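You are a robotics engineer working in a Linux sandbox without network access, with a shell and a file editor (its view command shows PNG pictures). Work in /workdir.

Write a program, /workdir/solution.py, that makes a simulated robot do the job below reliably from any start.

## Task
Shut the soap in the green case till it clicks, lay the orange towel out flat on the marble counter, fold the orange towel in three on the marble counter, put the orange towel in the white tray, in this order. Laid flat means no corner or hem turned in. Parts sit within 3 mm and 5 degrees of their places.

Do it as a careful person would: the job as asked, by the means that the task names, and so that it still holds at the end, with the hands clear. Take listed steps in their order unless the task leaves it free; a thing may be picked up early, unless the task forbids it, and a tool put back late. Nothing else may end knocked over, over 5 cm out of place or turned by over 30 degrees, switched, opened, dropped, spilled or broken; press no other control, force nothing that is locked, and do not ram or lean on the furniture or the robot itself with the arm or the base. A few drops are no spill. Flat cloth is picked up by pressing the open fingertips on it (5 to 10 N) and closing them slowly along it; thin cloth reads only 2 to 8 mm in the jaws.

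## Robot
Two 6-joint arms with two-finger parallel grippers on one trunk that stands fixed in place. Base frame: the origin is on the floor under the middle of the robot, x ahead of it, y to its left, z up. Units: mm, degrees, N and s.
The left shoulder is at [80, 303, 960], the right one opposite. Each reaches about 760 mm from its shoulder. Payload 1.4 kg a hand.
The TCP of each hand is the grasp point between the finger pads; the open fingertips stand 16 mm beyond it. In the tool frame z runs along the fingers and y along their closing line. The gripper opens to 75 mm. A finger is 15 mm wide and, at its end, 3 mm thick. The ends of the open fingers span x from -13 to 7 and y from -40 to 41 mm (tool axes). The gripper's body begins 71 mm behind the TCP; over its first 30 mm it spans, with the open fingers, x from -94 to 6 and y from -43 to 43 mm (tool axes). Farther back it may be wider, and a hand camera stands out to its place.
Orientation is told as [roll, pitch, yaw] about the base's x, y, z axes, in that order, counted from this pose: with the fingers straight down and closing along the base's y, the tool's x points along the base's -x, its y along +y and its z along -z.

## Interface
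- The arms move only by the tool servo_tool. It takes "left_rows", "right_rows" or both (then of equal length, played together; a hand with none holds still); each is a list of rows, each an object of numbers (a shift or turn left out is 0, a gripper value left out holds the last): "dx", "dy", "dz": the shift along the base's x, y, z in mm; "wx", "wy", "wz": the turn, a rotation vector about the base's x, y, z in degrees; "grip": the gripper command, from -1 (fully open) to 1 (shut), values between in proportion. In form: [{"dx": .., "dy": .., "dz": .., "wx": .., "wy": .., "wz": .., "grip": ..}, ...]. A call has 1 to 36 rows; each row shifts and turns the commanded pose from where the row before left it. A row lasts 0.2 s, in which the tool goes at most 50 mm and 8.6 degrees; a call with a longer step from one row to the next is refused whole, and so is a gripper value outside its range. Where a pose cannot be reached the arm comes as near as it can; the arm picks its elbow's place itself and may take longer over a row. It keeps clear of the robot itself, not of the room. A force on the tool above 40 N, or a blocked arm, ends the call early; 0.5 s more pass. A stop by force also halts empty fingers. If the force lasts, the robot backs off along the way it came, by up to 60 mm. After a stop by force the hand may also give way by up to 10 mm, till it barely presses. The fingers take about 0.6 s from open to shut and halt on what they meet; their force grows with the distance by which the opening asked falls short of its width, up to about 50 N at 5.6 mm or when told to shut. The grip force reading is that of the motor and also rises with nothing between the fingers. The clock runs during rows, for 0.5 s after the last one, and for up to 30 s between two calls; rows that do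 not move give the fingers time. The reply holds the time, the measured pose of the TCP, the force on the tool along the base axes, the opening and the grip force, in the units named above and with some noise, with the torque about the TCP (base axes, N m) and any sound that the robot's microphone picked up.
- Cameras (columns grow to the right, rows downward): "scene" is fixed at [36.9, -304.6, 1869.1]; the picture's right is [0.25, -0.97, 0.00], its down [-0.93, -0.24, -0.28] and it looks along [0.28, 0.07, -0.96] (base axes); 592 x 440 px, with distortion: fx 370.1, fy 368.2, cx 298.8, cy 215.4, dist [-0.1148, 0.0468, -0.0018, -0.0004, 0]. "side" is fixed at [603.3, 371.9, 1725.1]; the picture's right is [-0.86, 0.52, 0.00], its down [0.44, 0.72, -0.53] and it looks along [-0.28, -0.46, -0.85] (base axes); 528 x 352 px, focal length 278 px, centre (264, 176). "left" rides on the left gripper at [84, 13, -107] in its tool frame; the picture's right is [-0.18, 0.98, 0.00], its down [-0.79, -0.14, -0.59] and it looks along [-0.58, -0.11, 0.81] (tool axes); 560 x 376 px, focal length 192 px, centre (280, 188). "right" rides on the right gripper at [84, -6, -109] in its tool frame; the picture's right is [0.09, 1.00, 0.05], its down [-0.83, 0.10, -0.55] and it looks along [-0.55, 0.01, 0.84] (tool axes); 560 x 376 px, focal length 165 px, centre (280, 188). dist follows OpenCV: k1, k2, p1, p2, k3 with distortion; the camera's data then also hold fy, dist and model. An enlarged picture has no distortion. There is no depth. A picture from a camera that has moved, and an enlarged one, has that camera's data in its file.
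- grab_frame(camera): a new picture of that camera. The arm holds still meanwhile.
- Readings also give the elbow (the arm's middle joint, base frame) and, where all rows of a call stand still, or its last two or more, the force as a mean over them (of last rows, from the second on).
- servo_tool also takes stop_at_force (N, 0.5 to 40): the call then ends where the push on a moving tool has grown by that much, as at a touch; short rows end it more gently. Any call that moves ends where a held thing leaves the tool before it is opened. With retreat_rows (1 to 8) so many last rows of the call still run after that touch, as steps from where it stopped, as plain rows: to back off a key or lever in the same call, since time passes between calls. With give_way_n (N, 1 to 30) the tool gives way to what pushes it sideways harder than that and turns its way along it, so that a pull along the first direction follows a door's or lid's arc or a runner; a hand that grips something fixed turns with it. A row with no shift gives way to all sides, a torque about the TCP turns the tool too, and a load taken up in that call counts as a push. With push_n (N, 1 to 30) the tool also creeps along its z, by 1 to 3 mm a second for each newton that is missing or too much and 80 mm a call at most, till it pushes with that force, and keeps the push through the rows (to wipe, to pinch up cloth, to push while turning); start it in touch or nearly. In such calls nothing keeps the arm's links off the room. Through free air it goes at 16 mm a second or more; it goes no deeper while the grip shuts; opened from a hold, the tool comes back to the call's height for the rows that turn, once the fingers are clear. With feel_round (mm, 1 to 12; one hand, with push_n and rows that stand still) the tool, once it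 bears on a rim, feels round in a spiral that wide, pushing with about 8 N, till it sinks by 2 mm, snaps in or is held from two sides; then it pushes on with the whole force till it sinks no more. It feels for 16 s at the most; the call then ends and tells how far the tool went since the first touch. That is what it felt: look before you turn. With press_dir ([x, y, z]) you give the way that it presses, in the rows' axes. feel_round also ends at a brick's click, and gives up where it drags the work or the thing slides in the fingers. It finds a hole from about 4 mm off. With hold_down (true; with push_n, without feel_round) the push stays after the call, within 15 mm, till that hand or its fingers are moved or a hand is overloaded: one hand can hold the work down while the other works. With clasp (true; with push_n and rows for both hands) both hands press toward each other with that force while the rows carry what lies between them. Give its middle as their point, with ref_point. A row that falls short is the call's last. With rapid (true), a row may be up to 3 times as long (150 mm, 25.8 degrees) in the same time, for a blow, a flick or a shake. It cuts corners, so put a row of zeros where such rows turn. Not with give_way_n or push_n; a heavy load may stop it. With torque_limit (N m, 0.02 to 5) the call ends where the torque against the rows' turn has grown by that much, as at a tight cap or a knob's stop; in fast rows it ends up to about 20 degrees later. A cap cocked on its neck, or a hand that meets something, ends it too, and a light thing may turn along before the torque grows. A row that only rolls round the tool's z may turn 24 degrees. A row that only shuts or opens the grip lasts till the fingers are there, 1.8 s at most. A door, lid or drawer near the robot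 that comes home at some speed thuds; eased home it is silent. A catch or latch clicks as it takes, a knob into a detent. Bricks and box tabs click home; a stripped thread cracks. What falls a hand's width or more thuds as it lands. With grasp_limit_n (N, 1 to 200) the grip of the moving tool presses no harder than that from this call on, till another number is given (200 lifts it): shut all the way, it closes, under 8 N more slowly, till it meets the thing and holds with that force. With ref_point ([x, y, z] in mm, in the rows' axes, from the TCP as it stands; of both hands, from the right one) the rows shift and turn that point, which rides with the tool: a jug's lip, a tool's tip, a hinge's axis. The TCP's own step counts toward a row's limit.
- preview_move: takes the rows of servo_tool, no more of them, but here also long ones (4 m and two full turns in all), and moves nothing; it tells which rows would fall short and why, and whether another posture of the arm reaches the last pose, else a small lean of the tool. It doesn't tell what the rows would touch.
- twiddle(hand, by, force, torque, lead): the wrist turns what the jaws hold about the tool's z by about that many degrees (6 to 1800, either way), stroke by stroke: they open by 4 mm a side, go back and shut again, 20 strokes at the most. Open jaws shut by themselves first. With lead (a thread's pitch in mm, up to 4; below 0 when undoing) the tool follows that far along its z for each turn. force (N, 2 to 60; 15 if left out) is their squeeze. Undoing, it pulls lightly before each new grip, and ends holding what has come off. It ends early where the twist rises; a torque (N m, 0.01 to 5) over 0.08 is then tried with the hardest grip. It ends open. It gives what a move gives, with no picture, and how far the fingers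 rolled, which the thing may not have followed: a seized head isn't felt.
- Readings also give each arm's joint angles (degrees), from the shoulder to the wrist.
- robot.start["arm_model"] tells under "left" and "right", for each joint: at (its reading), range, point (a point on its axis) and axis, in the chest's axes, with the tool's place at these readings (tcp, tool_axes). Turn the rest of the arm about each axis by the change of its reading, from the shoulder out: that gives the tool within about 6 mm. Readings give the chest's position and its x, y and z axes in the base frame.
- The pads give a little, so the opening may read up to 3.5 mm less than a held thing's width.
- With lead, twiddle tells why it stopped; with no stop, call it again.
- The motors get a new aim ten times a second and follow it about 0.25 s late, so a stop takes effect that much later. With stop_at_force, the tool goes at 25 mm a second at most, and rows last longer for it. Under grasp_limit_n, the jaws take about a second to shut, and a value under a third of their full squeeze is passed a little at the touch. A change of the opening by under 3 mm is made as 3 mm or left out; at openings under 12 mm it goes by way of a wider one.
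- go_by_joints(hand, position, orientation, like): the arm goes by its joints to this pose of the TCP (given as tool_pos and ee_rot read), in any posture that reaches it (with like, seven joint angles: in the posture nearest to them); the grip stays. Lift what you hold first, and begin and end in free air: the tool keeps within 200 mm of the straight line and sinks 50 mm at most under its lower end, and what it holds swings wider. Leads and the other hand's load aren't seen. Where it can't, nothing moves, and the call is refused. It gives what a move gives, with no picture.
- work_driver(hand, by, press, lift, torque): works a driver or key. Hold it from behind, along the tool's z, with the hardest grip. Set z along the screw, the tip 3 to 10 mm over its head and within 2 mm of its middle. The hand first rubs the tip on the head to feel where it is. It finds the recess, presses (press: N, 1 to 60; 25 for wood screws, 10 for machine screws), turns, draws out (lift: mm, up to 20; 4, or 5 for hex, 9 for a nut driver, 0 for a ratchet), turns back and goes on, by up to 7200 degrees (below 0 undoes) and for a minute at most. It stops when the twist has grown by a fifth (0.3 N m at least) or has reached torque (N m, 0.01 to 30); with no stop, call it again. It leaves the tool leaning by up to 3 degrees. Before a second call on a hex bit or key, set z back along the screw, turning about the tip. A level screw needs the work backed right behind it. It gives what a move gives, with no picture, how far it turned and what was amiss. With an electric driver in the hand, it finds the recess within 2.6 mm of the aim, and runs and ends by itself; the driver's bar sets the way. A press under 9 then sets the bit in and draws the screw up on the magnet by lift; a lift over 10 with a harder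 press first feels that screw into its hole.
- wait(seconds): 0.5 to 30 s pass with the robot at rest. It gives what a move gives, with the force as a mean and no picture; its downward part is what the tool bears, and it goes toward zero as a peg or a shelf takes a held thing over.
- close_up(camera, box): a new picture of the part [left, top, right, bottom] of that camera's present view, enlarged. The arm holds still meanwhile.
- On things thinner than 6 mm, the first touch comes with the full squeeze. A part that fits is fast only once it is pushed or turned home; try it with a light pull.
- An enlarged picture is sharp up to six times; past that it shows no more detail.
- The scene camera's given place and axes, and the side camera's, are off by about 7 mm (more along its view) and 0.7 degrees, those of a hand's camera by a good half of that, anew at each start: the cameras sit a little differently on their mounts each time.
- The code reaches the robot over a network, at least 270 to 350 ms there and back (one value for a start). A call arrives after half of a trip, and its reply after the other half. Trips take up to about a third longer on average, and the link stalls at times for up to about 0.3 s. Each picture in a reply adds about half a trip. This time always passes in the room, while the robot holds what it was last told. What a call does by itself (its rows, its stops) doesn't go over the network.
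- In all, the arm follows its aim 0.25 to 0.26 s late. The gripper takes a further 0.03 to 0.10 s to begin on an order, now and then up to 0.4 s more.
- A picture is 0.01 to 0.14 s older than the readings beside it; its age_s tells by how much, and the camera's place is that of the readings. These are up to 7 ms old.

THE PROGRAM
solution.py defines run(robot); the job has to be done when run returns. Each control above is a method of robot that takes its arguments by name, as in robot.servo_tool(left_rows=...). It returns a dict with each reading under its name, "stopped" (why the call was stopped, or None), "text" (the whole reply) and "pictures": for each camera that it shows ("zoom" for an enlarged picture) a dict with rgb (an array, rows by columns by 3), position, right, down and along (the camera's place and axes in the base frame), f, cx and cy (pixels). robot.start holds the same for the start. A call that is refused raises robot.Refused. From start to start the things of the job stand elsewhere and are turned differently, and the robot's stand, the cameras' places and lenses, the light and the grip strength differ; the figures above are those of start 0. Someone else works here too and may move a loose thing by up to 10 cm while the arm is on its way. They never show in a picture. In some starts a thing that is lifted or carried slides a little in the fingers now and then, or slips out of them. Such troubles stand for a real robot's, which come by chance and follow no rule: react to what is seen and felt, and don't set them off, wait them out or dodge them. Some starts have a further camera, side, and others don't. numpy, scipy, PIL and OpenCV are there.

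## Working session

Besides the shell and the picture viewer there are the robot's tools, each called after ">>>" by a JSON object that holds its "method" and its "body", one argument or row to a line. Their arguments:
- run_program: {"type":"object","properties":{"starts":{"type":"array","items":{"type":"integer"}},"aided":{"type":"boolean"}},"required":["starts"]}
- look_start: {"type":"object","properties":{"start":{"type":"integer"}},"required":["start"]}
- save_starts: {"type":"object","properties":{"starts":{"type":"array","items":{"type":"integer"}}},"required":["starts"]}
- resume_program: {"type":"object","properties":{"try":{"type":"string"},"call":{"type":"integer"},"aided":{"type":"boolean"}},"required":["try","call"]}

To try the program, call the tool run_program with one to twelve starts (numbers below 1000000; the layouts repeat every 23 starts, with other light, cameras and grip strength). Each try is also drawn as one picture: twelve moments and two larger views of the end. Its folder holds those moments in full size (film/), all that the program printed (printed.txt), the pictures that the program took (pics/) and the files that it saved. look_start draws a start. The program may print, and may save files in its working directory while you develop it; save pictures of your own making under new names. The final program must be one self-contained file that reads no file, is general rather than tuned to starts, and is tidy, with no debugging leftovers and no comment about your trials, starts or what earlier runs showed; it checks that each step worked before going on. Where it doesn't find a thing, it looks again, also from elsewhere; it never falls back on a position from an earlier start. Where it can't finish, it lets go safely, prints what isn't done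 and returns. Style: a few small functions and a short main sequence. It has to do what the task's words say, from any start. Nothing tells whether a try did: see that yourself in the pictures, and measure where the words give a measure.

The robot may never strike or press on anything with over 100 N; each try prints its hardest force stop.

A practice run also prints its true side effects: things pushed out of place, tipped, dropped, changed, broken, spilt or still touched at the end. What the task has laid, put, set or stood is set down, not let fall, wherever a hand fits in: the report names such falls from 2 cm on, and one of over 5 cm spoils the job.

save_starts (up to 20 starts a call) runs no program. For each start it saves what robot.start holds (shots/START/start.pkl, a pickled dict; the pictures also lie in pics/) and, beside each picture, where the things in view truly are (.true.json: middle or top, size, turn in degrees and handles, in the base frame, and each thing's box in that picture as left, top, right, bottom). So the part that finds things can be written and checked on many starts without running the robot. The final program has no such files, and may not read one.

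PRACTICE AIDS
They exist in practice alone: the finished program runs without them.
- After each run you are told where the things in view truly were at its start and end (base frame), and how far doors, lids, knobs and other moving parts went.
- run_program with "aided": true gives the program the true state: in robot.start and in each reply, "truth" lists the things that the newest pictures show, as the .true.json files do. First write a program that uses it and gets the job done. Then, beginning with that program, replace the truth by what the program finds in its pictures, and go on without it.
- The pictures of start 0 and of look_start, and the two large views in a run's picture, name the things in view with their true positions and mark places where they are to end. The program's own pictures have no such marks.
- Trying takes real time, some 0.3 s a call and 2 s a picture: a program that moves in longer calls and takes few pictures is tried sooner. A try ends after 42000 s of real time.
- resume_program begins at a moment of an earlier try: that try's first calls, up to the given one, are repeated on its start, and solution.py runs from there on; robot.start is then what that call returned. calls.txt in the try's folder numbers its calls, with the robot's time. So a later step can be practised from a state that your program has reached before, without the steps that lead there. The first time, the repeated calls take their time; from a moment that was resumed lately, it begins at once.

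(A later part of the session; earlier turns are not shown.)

```bash
cd /workdir && wc -l src/*.py && cat src/a_arm.py
```

```text
  209 src/a_arm.py
  212 src/b_see.py
  178 src/c_counter.py
  292 src/d_towel.py
  104 src/e_fold.py
  384 src/f_soap.py
 1379 total
from collections import namedtuple
from itertools import product

import cv2
import numpy as np
from scipy import ndimage, optimize
from scipy.spatial.transform import Rotation
from hooks import DBG

UP = np.array([0.0, 0.0, 1.0])
DOWN = np.diag([-1.0, 1.0, -1.0])            # tool axes with the fingers straight down
TIP = 16.0                                   # the fingertips stand this far beyond the TCP
UPPER_ARM, FOREARM, WRIST, ELBOW_KINK = 264.0, 252.2, 74.0, 13.76
WRIST_TO_TIP = np.array([44.0, 0.0, 166.3 + TIP])
LOW = np.array([-140.0, -80.0, 30.0, -84.0, -84.0, -114.0])     # usable joint ranges
HIGH = np.array([140.0, 112.0, 165.0, 85.0, 84.0, 114.0])
FRICTION = np.array([0.41, 0.8, 0.6, 0.55, 0.5, 0.38])          # how far each joint trails its command
BACKLASH = np.array([0.13, 0, 0, 0, 0, 0])                      # the part of this that its reading does not show
STIFFNESS = np.array([24.0, 24.0, 24.0, 12.0, 12.0, 12.0])      # N mm per degree squared


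class Failed(Exception):
    """A step could not be done."""


# ---------------------------------------------------------------- geometry and arms

def rot(vector):
    return Rotation.from_rotvec(vector, degrees=True).as_matrix()


def rotvec(matrix):
    return Rotation.from_matrix(matrix).as_rotvec(degrees=True)


def unit(vector):
    return np.asarray(vector, float) / max(np.linalg.norm(vector), 1e-9)


def heading(vector):
    return np.degrees(np.arctan2(vector[1], vector[0]))


def toward(degrees):
    return np.array([np.cos(np.radians(degrees)), np.sin(np.radians(degrees)), 0.0])


def wrapped(degrees, period=360):
    return (degrees + period / 2) % period - period / 2


def tool_axes(yaw, lean=0.0, lean_heading=None):
    """Fingers down and turned by yaw, then leaning so that they point toward lean_heading (or yaw)."""
    return rot(toward((yaw if lean_heading is None else lean_heading) - 90) * lean) @ rot(UP * yaw) @ DOWN


def arm_joints(tip, axes):
    """Joint angles that put the fingertips at tip, counted from the arm's root."""
    wrist = tip - axes @ WRIST_TO_TIP
    local = rot(-UP * heading(wrist)) @ axes
    pitch, swing = np.arctan2(local[0, 2], -local[2, 2]), np.arcsin(np.clip(local[1, 2], -1, 1))
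    out, up = np.hypot(*wrist[:2]) - 20 - WRIST * np.sin(pitch), wrist[2] + WRIST * np.cos(pitch)
    bend = np.arccos(np.clip((out**2 + up**2 - UPPER_ARM**2 - FOREARM**2) / (2 * UPPER_ARM * FOREARM), -1, 1))
    shoulder = np.arctan2(out, up) - np.arctan2(FOREARM * np.sin(bend), UPPER_ARM + FOREARM * np.cos(bend))
    shoulder, bend, pitch, swing = np.degrees([shoulder, bend, pitch, swing])
    roll = heading((rot([-swing, 0, 0]) @ rot([0, pitch, 0]) @ local @ DOWN)[:, 0])
    elbow = bend + ELBOW_KINK
    return np.array([heading(wrist), shoulder, elbow, 180 - pitch - shoulder - elbow, swing, roll])


def arm_pose(joints):
    """Place of the fingertips, counted from the arm's root, and the tool's axes."""
    turn, shoulder, elbow, wrist, swing, roll = joints
    angles = np.radians([shoulder, shoulder + elbow - ELBOW_KINK, shoulder + elbow + wrist])
    links = np.array([UPPER_ARM, FOREARM, WRIST])
    axes = rot(UP * turn) @ rot([0, shoulder + elbow + wrist - 180, 0]) @ rot([swing, 0, 0]) @ rot(UP * roll) @ DOWN
    return toward(turn) * (20 + links @ np.sin(angles)) + UP * (links @ np.cos(angles)) + axes @ WRIST_TO_TIP, axes


def grip_row(width):
    return {"grip": float(np.clip(1 - width / 37.5, -1, 1))}


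class Arm:
    """One arm. Its poses are those of the fingertips; its moves make up for the friction in its joints."""

    def __init__(self, robot, side):
        self.robot, self.side, self.reply, self.heard = robot, side, robot.start, ""
        self.root = np.array([60.0, 300.0 if side == "left" else -300.0, 960.0])
        self.error = np.zeros(9)                             # of the joint readings and of the root's place
        self.doubt = np.diag([1.0, 1, 1, 2, 2, 3, 12, 12, 12])**2
        self.resync()

    def resync(self):
        self.sent, self.lead, self.bias = self.reading(), np.zeros(6), np.zeros(6)
        self.aim, self.goal = self.posture(), self.pose()

    def reading(self, reply=None):
        reply = reply or self.reply
        axes = Rotation.from_euler("xyz", reply[self.side + "_ee_rot"], degrees=True).as_matrix() @ DOWN
        return reply[self.side + "_tool_pos"] + TIP * axes[:, 2] - self.root, axes

    def posture(self):
        return arm_joints(*self.reading()) - BACKLASH * self.lead / FRICTION

    def pose(self):
        return self.forward(self.posture())

    def width(self):
        return self.reply[self.side + "_gripper_width"]

    def joints(self, tip, axes):
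        return arm_joints(tip - self.root - self.error[6:], axes) - self.error[:6]

    def forward(self, joints):
        tip, axes = arm_pose(joints + self.error[:6])
        return tip + self.root + self.error[6:], axes

    def correct(self, tip, axes, noise):
        """Learns from the pose at which the tool is seen to be, by one step of a Kalman filter."""
        joints = self.posture()

        def miss(change):
            place, turn = self.forward(joints + change[:6])
            return np.r_[place + change[6:] - tip, rotvec(turn @ axes.T)]

        slope = np.array([miss(change) - miss(-change) for change in np.eye(9)]).T / 2
        doubt = self.doubt + np.diag([0.1] * 6 + [2.0] * 3)**2
        gain = doubt @ slope.T @ np.linalg.inv(slope @ doubt @ slope.T + np.diag([noise] * 3 + [0.4 * noise] * 3)**2)
        self.error -= gain @ miss(np.zeros(9))
        self.doubt = doubt - gain @ slope @ doubt
        self.goal = self.forward(self.aim)

    def slack(self, tip, axes):
        """Degrees left to the nearest joint limit; negative out of reach."""
        joints = self.joints(tip, axes)
        return min((joints - LOW).min(), (HIGH - joints).min())

    def rows_to(self, joints):
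        tip, axes = arm_pose(np.clip(joints + self.lead + self.bias, LOW - 1, HIGH + 1))
        step = np.r_[tip - self.sent[0] - TIP * (axes - self.sent[1])[:, 2], rotvec(axes @ self.sent[1].T)]
        count = int(max(np.linalg.norm(step[:3]) / 49, np.linalg.norm(step[3:]) / 8.5)) + 1
        self.sent = tip, axes
        return [dict(zip(("dx", "dy", "dz", "wx", "wy", "wz"), map(float, step / count)))] * count

    def through(self, postures):
        """Rows that take the joints through these postures."""
        rows = []
        for joints in np.clip(postures, LOW, HIGH):
            self.lead = np.clip(self.lead + 8 * (joints - self.aim), -FRICTION, FRICTION)
            self.aim = joints
            rows += self.rows_to(joints)
        self.goal = self.forward(self.aim)
        return rows

    def line(self, tip, axes=None, speed=200.0):
        """Rows for a straight move from the last goal."""
        shift, change = tip - self.goal[0], self.joints(tip, self.goal[1] if axes is None else axes) - self.aim
        count = int(max(np.linalg.norm(shift) / (0.2 * speed), np.abs(change).max() / 7)) + 1
        return self.through([self.joints(self.goal[0] + shift * s, self.forward(self.aim + change * s)[1])
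                             for s in np.arange(1, count + 1) / count])

    def bear_down(self, force):
        """Rows that make the fingertips press straight down with this force where they are."""
        levers = np.array([self.forward(self.aim + step)[0][2] for step in np.eye(6)]) - self.goal[0][2]
        return self.rows_to(self.aim - force * levers / STIFFNESS)

    def swing_to(self, joints):
        """Rows for a move by the joints, for long ways through free air."""
        count = int(np.max(np.abs(joints - self.aim) / [6, 6, 6, 7, 7, 7.5])) + 1
        return self.through(np.linspace(self.aim, joints, count + 1)[1:])

    def play(self, rows, **options):
        return together([self], [rows], **options)

    def move(self, tip, axes=None, speed=200.0):
        return self.play(self.line(tip, axes, speed))

    def settle(self, within, tries=6):
        """Nudges the joints until the tool reads as being at its goal; tells whether nothing has stopped it."""
        for _ in range(tries):
            if np.linalg.norm(self.pose()[0] - self.goal[0]) < within:
                break
            error = self.aim - self.posture()
            lagging = error * self.lead > 0
            self.bias = np.clip(self.bias + np.where(lagging, 0.8, 0.3) * error, -1.5, 1.5)
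            self.lead = np.where(np.abs(error) > 0.1, np.sign(error) * FRICTION * np.where(lagging, 1, .8), self.lead)
            if not self.play(self.rows_to(self.aim) + [{}]):
                return False
        return True


def together(arms, row_lists, **options):
    """Runs rows on these arms at once; tells whether they ran to their end."""
    count = max(map(len, row_lists))
    for first in range(0, count, 36):
        rows = {arm.side + "_rows": (rows + [{}] * count)[first:min(first + 36, count)]
                for arm, rows in zip(arms, row_lists)}
        reply = arms[0].robot.servo_tool(**rows, **options)
        for arm in arms:
            arm.reply, arm.heard = reply, arm.heard + (reply.get("heard") or "")
        if "out of reach" in reply["text"]:
            DBG("stopped", reply, rows)
        if reply["stopped"] or "out of reach" in reply["text"] and "short by 0.0 mm" not in reply["text"]:
            DBG("stopped", reply)
            for arm in arms:
                arm.resync()
            return False
    return True
```

```bash
cd /workdir && cat src/b_see.py src/c_counter.py
```

```text
from a_arm import *


# ---------------------------------------------------------------- pictures

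def project(camera, points):
    """Pixel coordinates of points in the base frame."""
    local = (np.asarray(points, float) - camera["position"]) @ camera_axes(camera)
    x, y = (local[..., i] / np.maximum(local[..., 2], 1.0) for i in (0, 1))
    if "dist" in camera:
        k1, k2, p1, p2, k3 = camera["dist"]
        r = np.minimum(x * x + y * y, 2.0)
        gain = 1 + k1 * r + k2 * r**2 + k3 * r**3
        x, y = x * gain + 2 * p1 * x * y + p2 * (r + 2 * x * x), y * gain + p1 * (r + 2 * y * y) + 2 * p2 * x * y
    return np.stack([camera["f"] * x + camera["cx"], camera.get("fy", camera["f"]) * y + camera["cy"]], -1) - 0.5


def camera_axes(camera):
    return np.column_stack([camera["right"], camera["down"], camera["along"]])


def sample(image, pixels):
    pixels = np.asarray(pixels, np.float32)
    return cv2.remap(image, pixels[..., 0], pixels[..., 1], cv2.INTER_LINEAR, borderMode=cv2.BORDER_REPLICATE)


def in_picture(camera, pixels, margin=0):
    return np.all((pixels >= margin) & (pixels <= np.array(camera["rgb"].shape[1::-1]) - 1 - margin), -1)


class TopView:
    """Pictures laid onto a level plane round a point; columns run along x, rows along y."""

    def __init__(self, middle, half, step):
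        self.origin, self.step = np.asarray(middle, float) - np.r_[np.broadcast_to(half, 2), 0], step
        columns, rows = (2 * np.broadcast_to(half, 2) / step).astype(int)
        self.points = self.place(np.stack(np.meshgrid(np.arange(columns), np.arange(rows)), -1))
        self.rgb = np.zeros((rows, columns, 3), np.float32)
        self.seen = np.zeros((rows, columns), bool)

    def add(self, camera):
        pixels = project(camera, self.points)
        new = in_picture(camera, pixels, 1) & ~self.seen
        self.rgb[new] = sample(camera["rgb"], pixels)[new]
        self.seen, self.eye = self.seen | new, camera["position"]
        return self

    def place(self, pixels):
        pixels = np.asarray(pixels, float)
        return self.origin + self.step * np.concatenate([pixels, 0 * pixels[..., :1]], -1)

    def lowered(self, place, level):
        """Where a point at this level lies that shows at this place in the view."""
        ray = np.r_[place[:2], self.origin[2]] - self.eye
        return self.eye + ray * (level - self.eye[2]) / ray[2]

    def pixel(self, points):
        return (np.asarray(points)[..., :2] - self.origin[:2]) / self.step


def survey(robot, middle, half, step=1.0):
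    """A sharp top view, pieced together from close-ups of the scene camera."""
    view, scene = TopView(middle, half, step), robot.start["pictures"]["scene"]
    size = np.array(scene["rgb"].shape[1::-1], float)
    tile = 0.9 * size * min(1.0, step * scene["f"] / np.linalg.norm(scene["position"] - middle))
    pixels = project(scene, view.points[::8, ::8]).reshape(-1, 2)
    pixels = pixels[in_picture(scene, pixels)]
    if len(pixels) == 0:
        return view
    low, high = np.maximum(pixels.min(0) - 4, 0), np.minimum(pixels.max(0) + 4, size)
    tile = (high - low) / np.ceil((high - low) / tile - 0.15).clip(1)
    for cell in np.unique((pixels - low) // tile, axis=0):
        box = np.r_[np.maximum(low + cell * tile - 3, 0), np.minimum(low + (cell + 1) * tile + 3, size)]
        view.add(robot.close_up(camera="scene", box=box.tolist())["pictures"]["zoom"])
    return view


def blur(image, sigma):
    return cv2.GaussianBlur(np.asarray(image, np.float32), (0, 0), sigma)


def grown(mask, radius):
    """The mask grown by so many pixels; shrunk if the radius is negative."""
    if radius < 0:
        return ~grown(~mask, -radius)
    return cv2.distanceTransform((~mask).astype(np.uint8), cv2.DIST_L2, 5) <= radius


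def blobs(mask, least=1):
    """The connected parts of a mask with at least so many pixels, largest first."""
    _, labels, stats, _ = cv2.connectedComponentsWithStats(mask.astype(np.uint8))
    return [labels == i for i in 1 + np.argsort(-stats[1:, 4]) if stats[i, 4] >= least]


def outline(mask):
    contours, _ = cv2.findContours(mask.astype(np.uint8), cv2.RETR_EXTERNAL, cv2.CHAIN_APPROX_NONE)
    return max(contours, key=len)[:, 0].astype(np.float32)


def shades(rgb, where=None):
    """Brightness, redness (against green) and yellowness (green against blue), as logs relative to the marble."""
    logs = np.log(blur(rgb, 0.7) + 6)
    values = np.stack([logs.max(-1), logs[..., 0] - logs[..., 1], logs[..., 1] - logs[..., 2]], -1)
    pale = values.reshape(-1, 3)[::7] if where is None else values[where][::7]
    pale = pale[(np.abs(pale[:, 1] - 0.05) < 0.3) & (pale[:, 1] + pale[:, 2] < 0.5)]
    if len(pale) > 20:
        values -= np.median(pale[pale[:, 0] > np.percentile(pale[:, 0], 95) - 0.45], 0)
    return np.moveaxis(values, -1, 0)


def veins(view):
    """The marble's pattern in a top view, and where bare marble shows."""
    bright, red, yellow = shades(view.rgb, view.seen)
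    bare = grown(view.seen & (bright > -0.6) & (np.abs(red) < 0.13) & (np.abs(yellow) < 0.2), -3)
    weight, tint = bare.astype(np.float32), red + yellow - 0.5 * bright
    fine, coarse = (blur(tint * weight, s) / (blur(weight, s) + 1e-3) for s in (1.2, 5.0))
    return np.clip(fine - coarse, -0.05, 0.05) * weight, bare


def moved_camera(camera, position, axes):
    return dict(camera, position=position, right=axes[:, 0], down=axes[:, 1], along=axes[:, 2])


def match_veins(camera, chart, middle, search):
    """Pairs of places on the chart and pixels of the camera that show the same veins."""
    view, half = TopView(middle, 220, chart.step).add(camera), 18
    pattern, bare = veins(view)
    cover = cv2.blur(bare.astype(np.float32), (2 * half, 2 * half))
    padded, places, pixels = np.pad(chart.pattern, search + half), [], []
    for row in range(half, len(pattern) - half, half):
        for column in range(half, len(pattern) - half, half):
            place = view.place([column, row])
            x, y = np.round(chart.pixel(place)).astype(int)
            if cover[row, column] < 0.65 or not (0 <= y < chart.seen.shape[0] and 0 <= x < chart.seen.shape[1]):
                continue
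            scores = cv2.matchTemplate(padded[y:y + 2 * (search + half), x:x + 2 * (search + half)],
                                       pattern[row - half:row + half, column - half:column + half],
                                       cv2.TM_CCORR_NORMED)
            _, best, _, (u, v) = cv2.minMaxLoc(scores[1:-1, 1:-1])
            if best > 0.45:
                fine = [(c - a) / max(4 * b - 2 * a - 2 * c, 1e-3) for a, b, c in (scores[v + 1, u:u + 3], scores[v:v + 3, u + 1])]
                places.append(chart.place(np.array([x + u, y + v]) + 1 - search + np.clip(fine, -1, 1)))
                pixels.append(project(camera, place))
    return np.array(places), np.array(pixels)


def locate_camera(camera, chart):
    """The hand camera with its place and axes as the marble's veins tell them, or None."""
    lens = np.array([[camera["f"], 0, camera["cx"] - 0.5], [0, camera["f"], camera["cy"] - 0.5], [0, 0, 1]])
    middle = np.r_[(camera["position"] + 100 * camera["along"])[:2], chart.origin[2]]
    for search, tolerance in ((55, 5.0), (6, 2.0)):
        places, pixels = match_veins(camera, chart, middle, search)
        if len(places) < 10:
            return None
        _, good = cv2.findHomography(places[:, :2], pixels, cv2.RANSAC, tolerance, maxIters=5000)
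        if good is None or good.sum() < 10:
            return None
        axes = camera_axes(camera)
        turn, shift = cv2.solvePnPRefineLM(places[good[:, 0] > 0] - middle, pixels[good[:, 0] > 0], lens, None,
                                           cv2.Rodrigues(axes.T)[0], axes.T @ (middle - camera["position"])[:, None])
        axes = cv2.Rodrigues(turn)[0].T
        camera = moved_camera(camera, middle - axes @ shift[:, 0], axes)
        camera["matches"] = int(good.sum())
    return camera


def fingertips(camera, guesses):
    """Pixels of the two fingertips: the ends of the dark grey wedges that rise from the picture's foot."""
    bright, red, yellow = shades(camera["rgb"])
    across = unit(guesses[1] - guesses[0])
    outward, found = np.array([across[1], -across[0]]), []
    for guess in guesses:
        near = np.linalg.norm(np.indices(bright.shape)[::-1] - guess[:, None, None], axis=0) < 0.11 * camera["f"]
        dark, pale = np.percentile(bright[near], [2, 65])
        wedges = blobs(near & (np.exp(bright) < 0.6 * np.exp(dark) + 0.4 * np.exp(pale)), 100)
        if pale - dark < 0.3 or not wedges:
            return None
        points = np.argwhere(wedges[0])[:, ::-1]
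        height = points @ outward
        found.append(points[height > np.sort(height)[-5] - 0.006 * camera["f"]].mean(0))
    return np.array(found)


OPEN_TIPS = np.array([[4.0, -38.3, 0.0], [4.0, 38.3, 0.0]])


def mount_error(camera, place, axes):
    """How far the hand camera sits from its stated place, in tool axes, told by the open fingertips."""
    tips = place + OPEN_TIPS @ axes.T
    found = fingertips(camera, project(camera, tips))
    if found is None:
        return None
    fit = optimize.least_squares(lambda e: (project(camera, tips - axes @ e) - found).ravel(), np.zeros(3))
    return fit.x if np.linalg.norm(fit.x) < 30 and np.abs(fit.fun).max() < 5 else None


def find_oblong(view, fill, size, yaws):
    """Score, middle and heading of the oblong of this size that has the sharpest rim and the most fill."""
    bright, red, yellow = shades(view.rgb, view.seen)
    reach, (long, short), options = int(0.6 * max(fill.shape)), (np.array(size[:2]) / 2 / view.step).astype(int), []
    grid = view.step * np.moveaxis(np.mgrid[-reach:reach, -reach:reach, :1][..., 0], 0, -1)
    for yaw in yaws:
        places = view.points.mean((0, 1)) + grid @ rot(-UP * yaw)
        pixels, rims = view.pixel(places), []
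        tones = sample(np.dstack([bright, red + yellow]), pixels)
        for axis, half, length in ((0, long, short), (1, short, long)):
            steps = ndimage.uniform_filter1d(np.gradient(tones, axis=axis).clip(-0.03, 0.03), int(1.6 * length), 1 - axis)
            rims += [np.roll(blur(np.abs(steps).sum(-1), 1), shift, axis) for shift in (half, -half)]
        inside = cv2.blur(sample(np.float32(fill), pixels), (int(1.75 * short), int(1.85 * long)))
        scores = np.mean(np.sqrt(rims), 0)**2 * inside
        options.append((scores.max(), places.reshape(-1, 3)[scores.argmax()], yaw))
    return max(options, key=lambda option: option[0])
from b_see import *


# ---------------------------------------------------------------- the counter

LENGTH, WIDTH = 390.0, 240.0                 # of the towel


def orange_cloth(view, where):
    """Mask of the large orange thing near the middle of a top view, or None."""
    _, red, yellow = shades(view.rgb, view.seen & where)
    warm, remote = red + yellow, 300 + np.linalg.norm(view.points - view.points.mean((0, 1)), axis=-1)
    cores = blobs(grown(view.seen & where & (red > 0.21) & (warm > 0.58), -5 / view.step), 8000 / view.step**2)
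    if not cores:
        return None
    core = max(cores, key=lambda blob: np.sum(remote[blob]**-2))
    rich = (warm > 0.45 * np.median(warm[core])) & (red > 0.5 * np.median(red[core]))
    rich &= view.seen & (yellow > 0.03) & grown(core, 25 / view.step)
    return ndimage.binary_fill_holes(blobs(grown(grown(rich, -1.5), 1.5))[0])


def front_edge(view):
    """A point on the counter's front edge, and the heading that leads from it onto the counter."""
    bright, red, yellow = shades(view.rgb, view.seen)
    marble = view.seen & (bright > -0.35) & (np.abs(red) < 0.08) & (np.abs(yellow) < 0.14)
    tone = (bright - np.abs(red) - np.abs(yellow)).astype(np.float32)
    middle, best = view.points.mean((0, 1)), []
    depth, length = np.meshgrid(np.arange(-400, 200, view.step), np.arange(-700, 700, 8.0))
    for angle in np.arange(-15, 15, 0.25):
        pixels = view.pixel(middle + depth[..., None] * toward(angle) + length[..., None] * toward(angle + 90))
        tones, bare = sample(tone, pixels), sample(marble.astype(np.float32), pixels)
        inside = ndimage.uniform_filter1d(bare, 4, axis=1)[:, 7:]
        scores = (np.clip(np.abs(tones[:, 4:-3] - tones[:, :-7]) - 0.03, 0, 0.15) * inside).mean(0)
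        best.append((scores.max(), angle, depth[0, scores.argmax() + 3]))
    _, angle, depth = max(best)
    return middle + depth * toward(angle), angle


class Counter:
    """The marble top, with places on it told as depth from its front edge, side along that edge, and height."""

    def __init__(self, robot):
        self.robot = robot
        rough = TopView([500, 0, 765], (420, 1000), 3).add(robot.grab_frame(camera="scene")["pictures"]["scene"])
        self.origin, self.yaw = front_edge(rough)
        self.axes = rot(UP * self.yaw)
        places = self.local(rough.points)
        towel = orange_cloth(rough, places[..., 0] > 0)
        if towel is None:
            raise Failed("the towel is not in sight")
        self.span = self.clear_span(rough, towel)
        self.middle = np.clip(self.local(np.zeros(3))[1], self.span[1] - 340, self.span[1] - 230)
        behind = self.things[np.abs(self.things[:, 1] - self.middle) < LENGTH / 2 + 10, 0]
        self.far = np.clip(behind.min(initial=300) - 5, WIDTH - 5, WIDTH + 20)

    def at(self, depth, side, height=0.0):
        return self.origin + self.axes @ [depth, side, height]

    def local(self, points):
        return (points - self.origin) @ self.axes

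    def clear_span(self, view, towel):
        """The stretch of the front edge, round the towel, behind which nothing else stands."""
        places = self.local(view.points)
        bright, red, yellow = shades(view.rgb, view.seen & (places[..., 0] > 0))
        taken = (np.abs(red + yellow) > 0.17) | (np.abs(red) > 0.15) | (bright < -0.7)
        self.things = places[grown(grown(taken & view.seen & (places[..., 0] > 20) & ~grown(towel, 4), -3), 3)]
        heap, sides = places[towel][:, 1], self.things[self.things[:, 0] < 170, 1]
        return heap.min(), sides[sides > heap.max() + 50].min(initial=heap.min() + 650)

    def views(self, hands, middle, half, step=1.0):
        """Top views of a place, for as long as more are wanted: by the scene camera, wider, and by a hand's."""
        yield survey(self.robot, middle, half, step)
        yield survey(self.robot, middle, np.add(half, 100), step)
        hand = nearest(hands, middle)
        hand.play(hand.swing_to([heading(middle - hand.root), 15, 65, 65, 0, 0]))
        view = TopView(middle, np.add(half, 100), step).add(hand.picture())
        park(hands)
        yield view

    def look(self):
        """A fresh top view of the clear stretch, with the towel's mask."""
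        low, high = self.span
        view = survey(self.robot, self.at(170, high - 340), (250, 420), 1.0)
        depth, side, _ = np.moveaxis(self.local(view.points), -1, 0)
        pattern, bare = veins(view)
        view.pattern, view.bare = pattern * (depth > 20) * (side > low), bare & (depth > 20)
        view.towel = orange_cloth(view, depth > 0)
        self.view = view
        return view


class Hand(Arm):
    """An arm that checks by its camera where its fingertips truly are."""

    def __init__(self, robot, side):
        super().__init__(robot, side)
        self.mount = np.zeros(3)

    def yaw(self):
        return heading(self.goal[1][:, 1]) - 90

    def picture(self, points=None, margin=20):
        """A picture from the hand's camera, enlarged round these points in the tool frame if any are given."""
        if points is None:
            camera = self.robot.grab_frame(camera=self.side)["pictures"][self.side]
        else:
            whole, (tip, axes) = self.robot.start["pictures"][self.side], self.reading(self.robot.start)
            pixels = project(whole, self.root + tip + points @ axes.T)
            box = np.clip([pixels.min(0) - margin, pixels.max(0) + margin], 0, whole["rgb"].shape[1::-1])
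            camera = self.robot.close_up(camera=self.side, box=box.ravel().tolist())["pictures"]["zoom"]
        (read, read_axes), (tip, axes) = self.reading(), self.pose()
        seat = (camera["position"] - self.root - read) @ read_axes + self.mount
        return moved_camera(camera, tip + axes @ seat, axes @ read_axes.T @ camera_axes(camera))

    def find_fingertips(self):
        error = mount_error(self.picture(OPEN_TIPS, 32), *self.pose())
        if error is not None:
            self.mount = self.mount + error
        return error is not None

    def sight(self, chart):
        """Corrects the hand's pose by the marble's veins; tells whether they were recognised."""
        camera, (tip, axes) = self.picture(), self.pose()
        found = locate_camera(camera, chart)
        if found is None or found["matches"] < 30:
            DBG("sight", found and found["matches"])
            return False
        turn = rotvec(camera_axes(found) @ camera_axes(camera).T)
        shift = found["position"] + rot(turn) @ (tip - camera["position"]) - tip
        DBG("sight", self.side, found["matches"], shift, turn)
        if np.linalg.norm(turn) > (2.5 if self.error.any() else 12):
            return False
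        self.correct(tip + shift, rot(turn) @ axes, 0.6 + (50 / found["matches"])**3)
        return True

    def calibrate(self, counter, spot):
        """Finds out, over a bare spot of the marble, where the fingertips truly are: by sight, then by touch."""
        axes = self.leaning(spot, tool_axes(heading(spot - self.root), 5))
        self.play([grip_row(75)] + self.travel(spot + 70 * UP, axes, 60))
        if not (self.find_fingertips() and self.sight(counter.view)):
            return False
        self.play([grip_row(10)] + self.line(spot + 15 * UP, speed=100) + self.line(spot - 10 * UP, speed=30))
        height = self.pose()[0][2] - spot[2] - 3 * abs(axes[2, 0])
        DBG("say", "mount", self.mount, "touch", height.round(1), axes[2, 0].round(2))
        self.move(spot + 70 * UP, speed=100)
        self.mount += np.clip(height, -8, 8) * axes[2]
        self.error[8] -= np.clip(height, -8, 8)
        self.goal = self.forward(self.aim)
        return True

    def leaning(self, tip, axes):
        """These axes, leaned outward as far as the reach to tip demands."""
        for lean in np.arange(0, 85, 1.5):
            leaned = rot(toward(heading(tip - self.root) - 90) * lean) @ axes
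            _, _, elbow, wrist, _, _ = self.joints(tip, leaned)
            if elbow > LOW[2] + 5 and wrist < HIGH[3] - 2:
                break
        return leaned

    def rise(self, level):
        """Rows that take the fingertips straight up to this level, if they are well below it."""
        above = np.r_[self.goal[0][:2], level]
        return self.line(above, self.leaning(above, self.goal[1])) if self.goal[0][2] < level - 30 else []

    def travel(self, tip, axes, height):
        """Rows that take the fingertips up, over at this height above tip, and down to it."""
        above = tip + height * UP
        return self.rise(above[2]) + self.swing_to(self.joints(above, self.leaning(above, axes))) + self.line(tip, axes)


def nearest(hands, *places):
    return min(hands, key=lambda hand: max(np.linalg.norm(place - hand.root) for place in places))


def park(hands):
    """Swings the arms up and out to the sides, clear of the counter and of the scene camera's view."""
    together(hands, [hand.rise(885) + hand.swing_to([75 * np.sign(hand.root[1]), 0, 95, 80, 0, 0]) for hand in hands])
```

```bash
cd /workdir && cat src/f_soap.py
```

```text
from e_fold import *


# ---------------------------------------------------------------- the soap and its case

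Shape = namedtuple("Shape", "size radius profile")           # the profile lists heights and insets of the wall
Part = namedtuple("Part", "shape foot axes")                 # its x axis runs along its length
Transfer = namedtuple("Transfer", "flaw hand hold part place")   # the hold is the fingertips' pose in the part's axes
SOAP = Shape((62, 36, 22), 5, ((0, 5), (1.5, 1.5), (5, 0), (17, 0), (20.6, 1.3), (22, 4.5)))
CASE = Shape((84, 56, 18), 8.1, ((0, 3.4), (1.5, 1), (5, 0), (10.3, 0), (18, 3.9)))
LID = Shape((84, 56, 20), 7.2, ((0, 0.9), (3.4, 0), (15.6, 0), (18.7, 1.4), (20, 4.8)))
BOARD = Shape((240, 110, 6), 5, ((0, 0), (6, 0)))


def surface(shape):
    """Points on the rounded corners of a shape, counted from the middle of its foot."""
    ways = np.array([toward(quarter + angle) for quarter in range(0, 360, 90) for angle in (1, 30, 60, 89)])
    centres = np.sign(ways) * (np.array(shape.size) / 2 - shape.radius)
    return np.concatenate([centres + (shape.radius - inset) * ways + height * UP for height, inset in shape.profile])


def placed(part, points=None):
    """Points given in the part's own axes, or else its surface, in the base frame."""
    return part.foot + (surface(part.shape) if points is None else points) @ part.axes.T


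def contour(camera, part, cover):
    """Points of the part, in its own axes, along its outline where the cover leaves it free; and its normals there."""
    pixels = project(camera, placed(part))
    hull = cv2.convexHull(np.float32(pixels), returnPoints=False)[:, 0]
    hull = np.r_[hull, hull[0]]
    sides = np.diff(pixels[hull], axis=0)
    run = np.r_[0, np.cumsum(np.linalg.norm(sides, axis=1))]
    marks = (np.arange(200) + 0.5) / 200 * run[-1]
    normals = (sides[:, ::-1] * [1, -1] / np.diff(run)[:, None])[np.searchsorted(run, marks) - 1]
    points = np.column_stack([np.interp(marks, run, values) for values in surface(part.shape)[hull].T])
    if cover is None:
        return points, normals
    hull = cv2.convexHull(np.float32(project(camera, placed(cover))))
    inside = np.array([cv2.pointPolygonTest(hull, pixel, True) for pixel in project(camera, placed(part, points))])
    free = inside <= max(-5, np.sort(inside)[10])
    return points[free], normals[free]


def edge_strength(tones, pixels, normals, sigma):
    """How surely, from 0 to 1, the tones drop at these pixels along the normals."""
    smooth = blur(tones, sigma)
    steps = (sample(smooth, pixels - sigma * normals) - sample(smooth, pixels + sigma * normals)).clip(0).sum(-1)
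    return steps / (steps + 0.05)


def refine(camera, guess, cover=None, search=20):
    """The part moved till its outline fits the picture; None if it is not about there."""
    red, green, blue = np.moveaxis(np.log(camera["rgb"] + 6.0), -1, 0)
    tones = np.dstack([green, -green, red - blue, blue - red] if guess.shape is SOAP else [(green - red) / 5] * 2)
    scale, middle = camera["f"] / ((guess.foot - camera["position"]) @ camera["along"]), guess.shape.size[2] / 2

    def moved(change):
        return raised(shifted(guess, *change[:2], middle)._replace(axes=guess.axes @ rot(change[3:])), -middle)

    def drawn(change):
        return project(camera, placed(moved(change), points * (1 + change[2] / 100)))

    def misses(change):
        return np.sum((drawn(change) - edges) * normals, 1)[seen] / scale

    (points, normals), steps = contour(camera, guess, cover), np.linspace(-search, search, 27)
    shifts = np.array(list(product(steps, steps, [0])))
    strengths = edge_strength(tones, project(camera, placed(guess, points + shifts[:, None])), normals, 0.9 * scale)
    change = np.r_[shifts[strengths.mean(1).argmax()], 0, 0, 0]
    stiffness = np.array([0, 0, 0.1, 3, 3, 0] if cover else [0, 0, 0.1, 0.08, 0.08, 0])
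    for search in (5, 3, 2):
        (points, normals), offsets = contour(camera, moved(change), cover), np.arange(-search, search, 0.1)[:, None]
        pixels = drawn(change) + scale * offsets[:, None] * normals
        strengths = edge_strength(tones, pixels, normals, 1.3) * (1 - 0.02 * np.abs(offsets))
        edges, seen = pixels[strengths.argmax(0), np.arange(len(points))], strengths.max(0) > 0.25
        change = optimize.least_squares(lambda c: np.r_[misses(c), np.tile(c * stiffness, 10)], change,
                                        loss="cauchy", f_scale=search / 4).x
    share = np.sum(np.abs(misses(change)) < 1.2) / len(points)
    DBG("fit", camera, guess, cover, change, drawn(change), edges, seen, scale, share)
    return moved(change) if share > 0.5 and abs(change[2]) < 10 else None


def find_part(view, fill, shape, level, least=0.026):
    """The part of this shape whose rim at this level fits a top view best; or None. And the pixels it takes."""
    score, middle, yaw = find_oblong(view, fill, shape.size, np.arange(0, 180, 3))
    part = Part(shape, middle, rot(UP * yaw))
    DBG("say", "  |", "part", "%.3f" % score)
    if score < least:
        return None, np.zeros_like(view.seen)
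    return part._replace(foot=view.lowered(middle, level)), covers(part, view.points, 0)


def find_parts(counter, view):
    """The board, the soap, the case and the lid in a top view, with None for those that do not show."""
    bright, red, yellow = shades(view.rgb, view.seen)
    relief, level = blur(np.abs(blur(bright, 1) - blur(bright, 3)), 1), counter.origin[2]
    over = view.seen & (counter.local(view.points)[..., 0] > 0)
    green = over & (red < -0.15) & (yellow > -0.05)
    cream = over & (bright > -0.3) & (np.abs(red + yellow - 0.1) < 0.25) & (red > -0.1)
    soap, soapy = find_part(view, cream / (1 + (relief / 0.03)**2), SOAP, level + 24)
    wood = np.where(grown(green | soapy, 2), 0.7, np.clip(16 * (red + yellow) * over - 2, -2, 1))
    (board, _), parts = find_part(view, wood, BOARD, level + 4, 0.012), {SOAP: soap}
    for _ in range(2):
        part, inside = find_part(view, ndimage.binary_fill_holes(green | grown(soapy, 3) & grown(green, 8)), LID, level + 15)
        if part:
            shape, green = CASE if relief[grown(inside, -5)].mean() > 0.018 else LID, green & ~grown(inside, 2)
            parts.setdefault(shape, part._replace(shape=shape))
    for part in filter(None, parts.values()):
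        part.foot[2] = level + BOARD.size[2] * (min(2 * overlap(part, board), 1)**0.4 if board else 1)
    DBG("parts", counter, view, parts, board)
    return board, parts[SOAP], parts.get(CASE), parts.get(LID)


def overlap(part, board):
    """The share of the part that lies over the board."""
    points = np.mgrid[-5:6, -5:6, :1].reshape(3, -1).T / 10.5 * part.shape.size
    return covers(board, placed(part, points), 0).mean()


def turned(part, degrees):
    return part._replace(axes=part.axes @ rot(UP * degrees))


def shifted(part, *shift):
    return part._replace(foot=placed(part, np.array(shift)))


def raised(part, height):
    return shifted(part, 0, 0, height)


def levelled(part):
    middle = part.shape.size[2] / 2
    return raised(raised(part, middle)._replace(axes=rot(UP * heading(part.axes[:, 0]))), -middle)


def covers(part, points, margin):
    """For each point, whether it lies over the part's outline grown by this margin."""
    return np.all((np.abs((points - part.foot) @ part.axes) < np.array(part.shape.size) / 2 + margin)[..., :2], -1)


def reach_for(hand, part, hold, margin=1):
    """The pose in which the hand has this hold on the part, and how far both must tilt outward for the reach."""
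    for tilt in range(0, 16, 3):
        axes = rot(toward(heading(part.foot - hand.root) - 90) * tilt) @ part.axes
        tip, axes = part.foot + axes @ hold[0], axes @ hold[1]
        if all(hand.slack(tip + rise * UP, axes) > margin for rise in (-8, 55)):
            break
    return tip, axes, tilt


def plan_transfer(hands, part, place, height=6):
    """A hand and a hold at this height with which it reaches both, each turned end for end to suit it; or None."""
    options = []
    for hand, lean in product(hands, range(-10, 31, 5)):
        hold = UP * (height + abs(lean) / 12), tool_axes(0, lean)
        tilts, turns = zip(*[min((reach_for(hand, turned(end, turn), hold, 3)[2], turn) for turn in (0, 180))
                             for end in (part, place)])
        if tilts[0] <= 6 and tilts[1] == 0:
            options.append(Transfer(tilts[0] + abs(lean - 5) / 5, hand, hold, *map(turned, (part, place), turns)))
    return min(options, key=lambda option: option.flaw, default=None)


def inspect(hand, part, cover=None, search=20):
    """The part as the hand's camera shows it, or None if it is not about there."""
    tip, axes = hand.pose()
    return refine(hand.picture((placed(part) - tip) @ axes, 10 + search), part, cover, search)


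def held(hand, hold, shape):
    tip, axes = hand.pose()
    return Part(shape, tip - axes @ hold[1].T @ hold[0], axes @ hold[1].T)


def hover(hand, part, hold, height, within=np.inf):
    """Brings the hand so far above its hold on the part."""
    tip, axes, _ = reach_for(hand, part, hold)
    return hand.move(tip + height * UP, axes, 80) and hand.settle(within)


def release(hand, opening):
    """Opens the fingers and draws them up."""
    hand.play([grip_row(opening)] + hand.line(hand.goal[0] + 45 * UP, speed=70))
    DBG("true", hand, "free")


def take(counter, plan, lift):
    """Grips the part and lifts it so far; returns the plan with the part as it lay and the true hold, or None."""
    _, hand, hold, part, _ = plan
    width, (tip, axes, _) = part.shape.size[1], reach_for(hand, part, hold)
    DBG("say", "take", plan.flaw, hand.side, rotvec(hold[1] @ DOWN)[1].round())
    hand.play([grip_row(width + 12)] + hand.travel(tip + 55 * UP, axes, 70))
    hand.sight(counter.view)
    part = inspect(hand, part)
    part = part and levelled(part)
    if part and hover(hand, part, hold, 22, 2) and hover(hand, part, hold, 0, 1.5):
        hand.play([grip_row(0)], grasp_limit_n=25)
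        tip, axes = hand.pose()
        axes = part.axes.T @ axes
        got = (tip - part.foot) @ part.axes, rot(np.degrees(np.cross(axes[:, 1], hold[1][:, 1]))) @ axes
        DBG("shut", hand)
        if abs(hand.width() - width) < 4 and hover(hand, part, hold, lift):
            seen, (tip, axes) = inspect(hand, held(hand, got, part.shape), search=8), hand.pose()
            return plan._replace(part=part, hold=((tip - seen.foot) @ seen.axes, seen.axes.T @ axes) if seen else got)
    release(hand, width + 12)
    return None


def set_down(plan, place, lift):
    """Sets what the hand still holds down at a place."""
    if plan.hand.width() > 30 and hover(plan.hand, place, plan.hold, lift):
        hover(plan.hand, place, plan.hold, -2)
    release(plan.hand, plan.part.shape.size[1] + 12)


def move_part(counter, plan, lift):
    plan = plan and take(counter, plan, lift)
    if plan:
        set_down(plan, plan.place, lift)


def bring(counter, plan, steps):
    """Carries the part over the case and lowers the fingertips by sight to these heights; returns the case or None."""
    plan = take(counter, plan, 46)
    if not plan:
        return None
    _, hand, hold, part, case = plan
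    for height, within in steps:
        height += abs(5 * hold[1][2, 0]) - hold[0][2]
        for _ in range(4):
            arrived = hover(hand, case, hold, height, within)
            load = held(hand, hold, part.shape)
            case = arrived and inspect(hand, case, load, height / 2)
            if not case:
                hand.move(np.r_[hand.goal[0][:2], part.foot[2] + hold[0][2] + 46], speed=80)
                return set_down(plan, part, 46)
            if np.linalg.norm(load.foot - case.foot - height * UP) < within + 0.5:
                break
        DBG("true", hand, "down")
    return case


def put_soap_in(counter, plan):
    """Lets the soap go with the fingertips just over the rim, then narrows them so that the case cannot hang on."""
    hand, width = plan.hand, SOAP.size[1]
    if bring(counter, plan, ((54, 4), (36, 1.5), (23.5, 1))):
        hand.play([grip_row(width + 5)] + hand.line(hand.goal[0] + 12 * UP, speed=40) + [{}, grip_row(width - 8)])
        release(hand, width + 5)


def square_up(hand, hold, case):
    """Squeezes lid and case flush at their sides and pushes the lid's end flush, so that it drops over the lip."""
    hand.play([grip_row(75)])
    hover(hand, case, hold, -1, 2)
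    hand.play([grip_row(0)], grasp_limit_n=10)
    DBG("true", hand, "squeezed")
    release(hand, 72)
    hand.play([grip_row(20)])
    for along, height in ((-68, 45), (-68, 17), (-45, 17), (-58, 19), (-58, 45)):
        hover(hand, shifted(case, along, 0, 0), hold, height, 3)
    DBG("true", hand, "pushed")


def press_home(hand, case):
    """Presses on the middle of the lid, harder and harder, until it clicks."""
    top = raised(case, 32).foot
    hand.play(hand.line(top + 18 * UP, speed=80) + hand.line(top, speed=40))
    for force in (6, 12, 18, 24, 30):
        if "snap" in hand.heard or not hand.play(hand.bear_down(force) + [{}]):
            break
    DBG("true", hand, force)
    hand.play(hand.bear_down(0) + [{}] + hand.line(top + 50 * UP, speed=100))
    return "snap" in hand.heard


def put_lid_on(counter, plan):
    """Lays the lid on the case and presses it home; tells whether it has clicked."""
    hand = plan.hand
    hand.heard, case = "", bring(counter, plan, ((54, 4), (30, 1)))
    if case:
        hand.move(hand.goal[0] - 12 * UP - case.axes[:, 0], speed=40)
        DBG("true", hand, "down")
        square_up(hand, plan.hold, case)
    return bool(case) and press_home(hand, shifted(case, 5, 0, 0))


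def lies_inside(counter, soap, case):
    """Whether the soap lies flat in the middle of the case."""
    if not covers(case, placed(soap), 0).all():
        return False
    pixels = project(counter.robot.start["pictures"]["scene"], placed(case))
    box = np.r_[pixels.min(0) - 15, pixels.max(0) + 15].tolist()
    camera, seat = counter.robot.close_up(camera="scene", box=box)["pictures"]["zoom"], raised(case, 4)._replace(shape=SOAP)
    case, soap = refine(camera, case, seat, 5), refine(camera, seat, None, 8)
    DBG("say", "seen", case and soap and (soap.foot - case.foot) @ case.axes)
    return bool(case and soap and np.linalg.norm((soap.foot - case.foot)[:2]) < 2.5
                and abs(rotvec(soap.axes @ case.axes.T)[2]) < 4)


def on_board(board, part):
    return (part.foot - board.foot) @ board.axes


def slide_part(counter, hand, part, top, goal, turn=0.0):
    """Slides a part to goal by pressing on it at this height over its foot."""
    slide(counter, hand, raised(part, top - 6).foot, (goal - part.foot) * [1, 1, 0], 20 + 0.6 * abs(turn), turn)


def draw_near(counter, hand, board, part, top, front):
    """Slides a part along the board up to the one in front, and turns its length toward the arm."""
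    x, y, _ = on_board(board, part)
    x = min(x, max(on_board(board, front)[0] + 100, -70)) if on_board(board, front)[0] < x else -70
    turn = np.clip(wrapped(heading(part.foot - hand.root) - heading(part.axes[:, 0]), 180), -50, 50)
    slide_part(counter, hand, part, top, shifted(board, x, y * (overlap(part, board) < 0.1), 0).foot, turn)


def ready_case(counter, hands, board, soap, case):
    """Slides the case if it teeters on the board's edge or is hard to reach; tells whether it was ready as it stood."""
    hand, borne, (x, y, _) = nearest(hands, case.foot), overlap(case, board), on_board(board, case)
    top = 26 if covers(case, soap.foot, 0) else 6
    if 0 < borne < 0.75:
        goal = (np.clip(x, -75, 75), 0) if borne > 0.2 else (x + 15 * np.sign(x) * (abs(x) > 120), 1.2 * y)
        slide_part(counter, hand, case, top, shifted(board, *goal, 0).foot)
    elif not plan_transfer(hands, case, case):
        draw_near(counter, hand, board, case, top, soap)
    else:
        return True
    return False


def make_room(counter, plan, case, lid):
    """Slides the case or the lid aside if it is in the way of the fingers; tells whether it had to."""
    part = plan.part
    fingers = part.foot + np.outer([1, -1], part.axes[:, 1]) * (part.shape.size[1] / 2 + 4)
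    for other in (case, lid):
        if covers(other, fingers, 5).any() and not covers(other, part.foot, 0):
            moved, other = (lid, case) if part.shape is LID else (other, part)
            slide_part(counter, plan.hand, moved, 20 if moved is lid else 6, moved.foot + 15 * unit(moved.foot - other.foot))
            return True
    return False


def look_for_soap(counter, hands, lid_moved):
    """The board, the soap, the case and the lid; the soap and the case are None while the lid covers them."""
    park(hands)
    for view in counter.views(hands, counter.at(190, counter.span[1] + 50, 15), 230):
        board, soap, case, lid = find_parts(counter, view)
        if board and lid and lid_moved and (case is None or covers(case, lid.foot, 0)):
            return board, None, None, lid
        if board and soap and case and lid:
            if covers(case, soap.foot, 0):
                soap.foot[2] = case.foot[2] + (4 if covers(case, placed(soap), -1).all() else 9)
            return board, soap, case, lid
    raise Failed("the soap, its case or its lid is not in sight")


def shut_soap(counter, hands):
    """Puts the soap into its case and presses the lid on until it clicks."""
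    lid_place = None
    for _ in range(DBG("tries", 24)):
        board, soap, case, lid = look_for_soap(counter, hands, lid_place)
        if not case:
            move_part(counter, plan_transfer(hands, raised(lid, 15), lid_place), 35)
            continue
        if not ready_case(counter, hands, board, soap, case):
            continue
        inside, hand = lies_inside(counter, soap, case), nearest(hands, case.foot, lid.foot)
        part, height = (lid, 6) if inside else (soap, 15.5 if covers(case, soap.foot, 0) else 12)
        plan = plan_transfer(hands, part, case, height)
        if not plan and inside and on_board(board, case)[0] > -45:
            front = shifted(board, -70, 0, 2).foot
            move_part(counter, plan_transfer(hands, case, Part(CASE, front, rot(UP * heading(front - hand.root))), 4), 8)
        elif not plan:
            draw_near(counter, hand, board, part, part.shape.size[2], case)
        elif make_room(counter, plan, case, lid):
            continue
        elif not inside:
            put_soap_in(counter, plan)
        elif put_lid_on(counter, plan):
            return
        else:
            lid_place = lid
    raise Failed("the lid does not click shut")
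```

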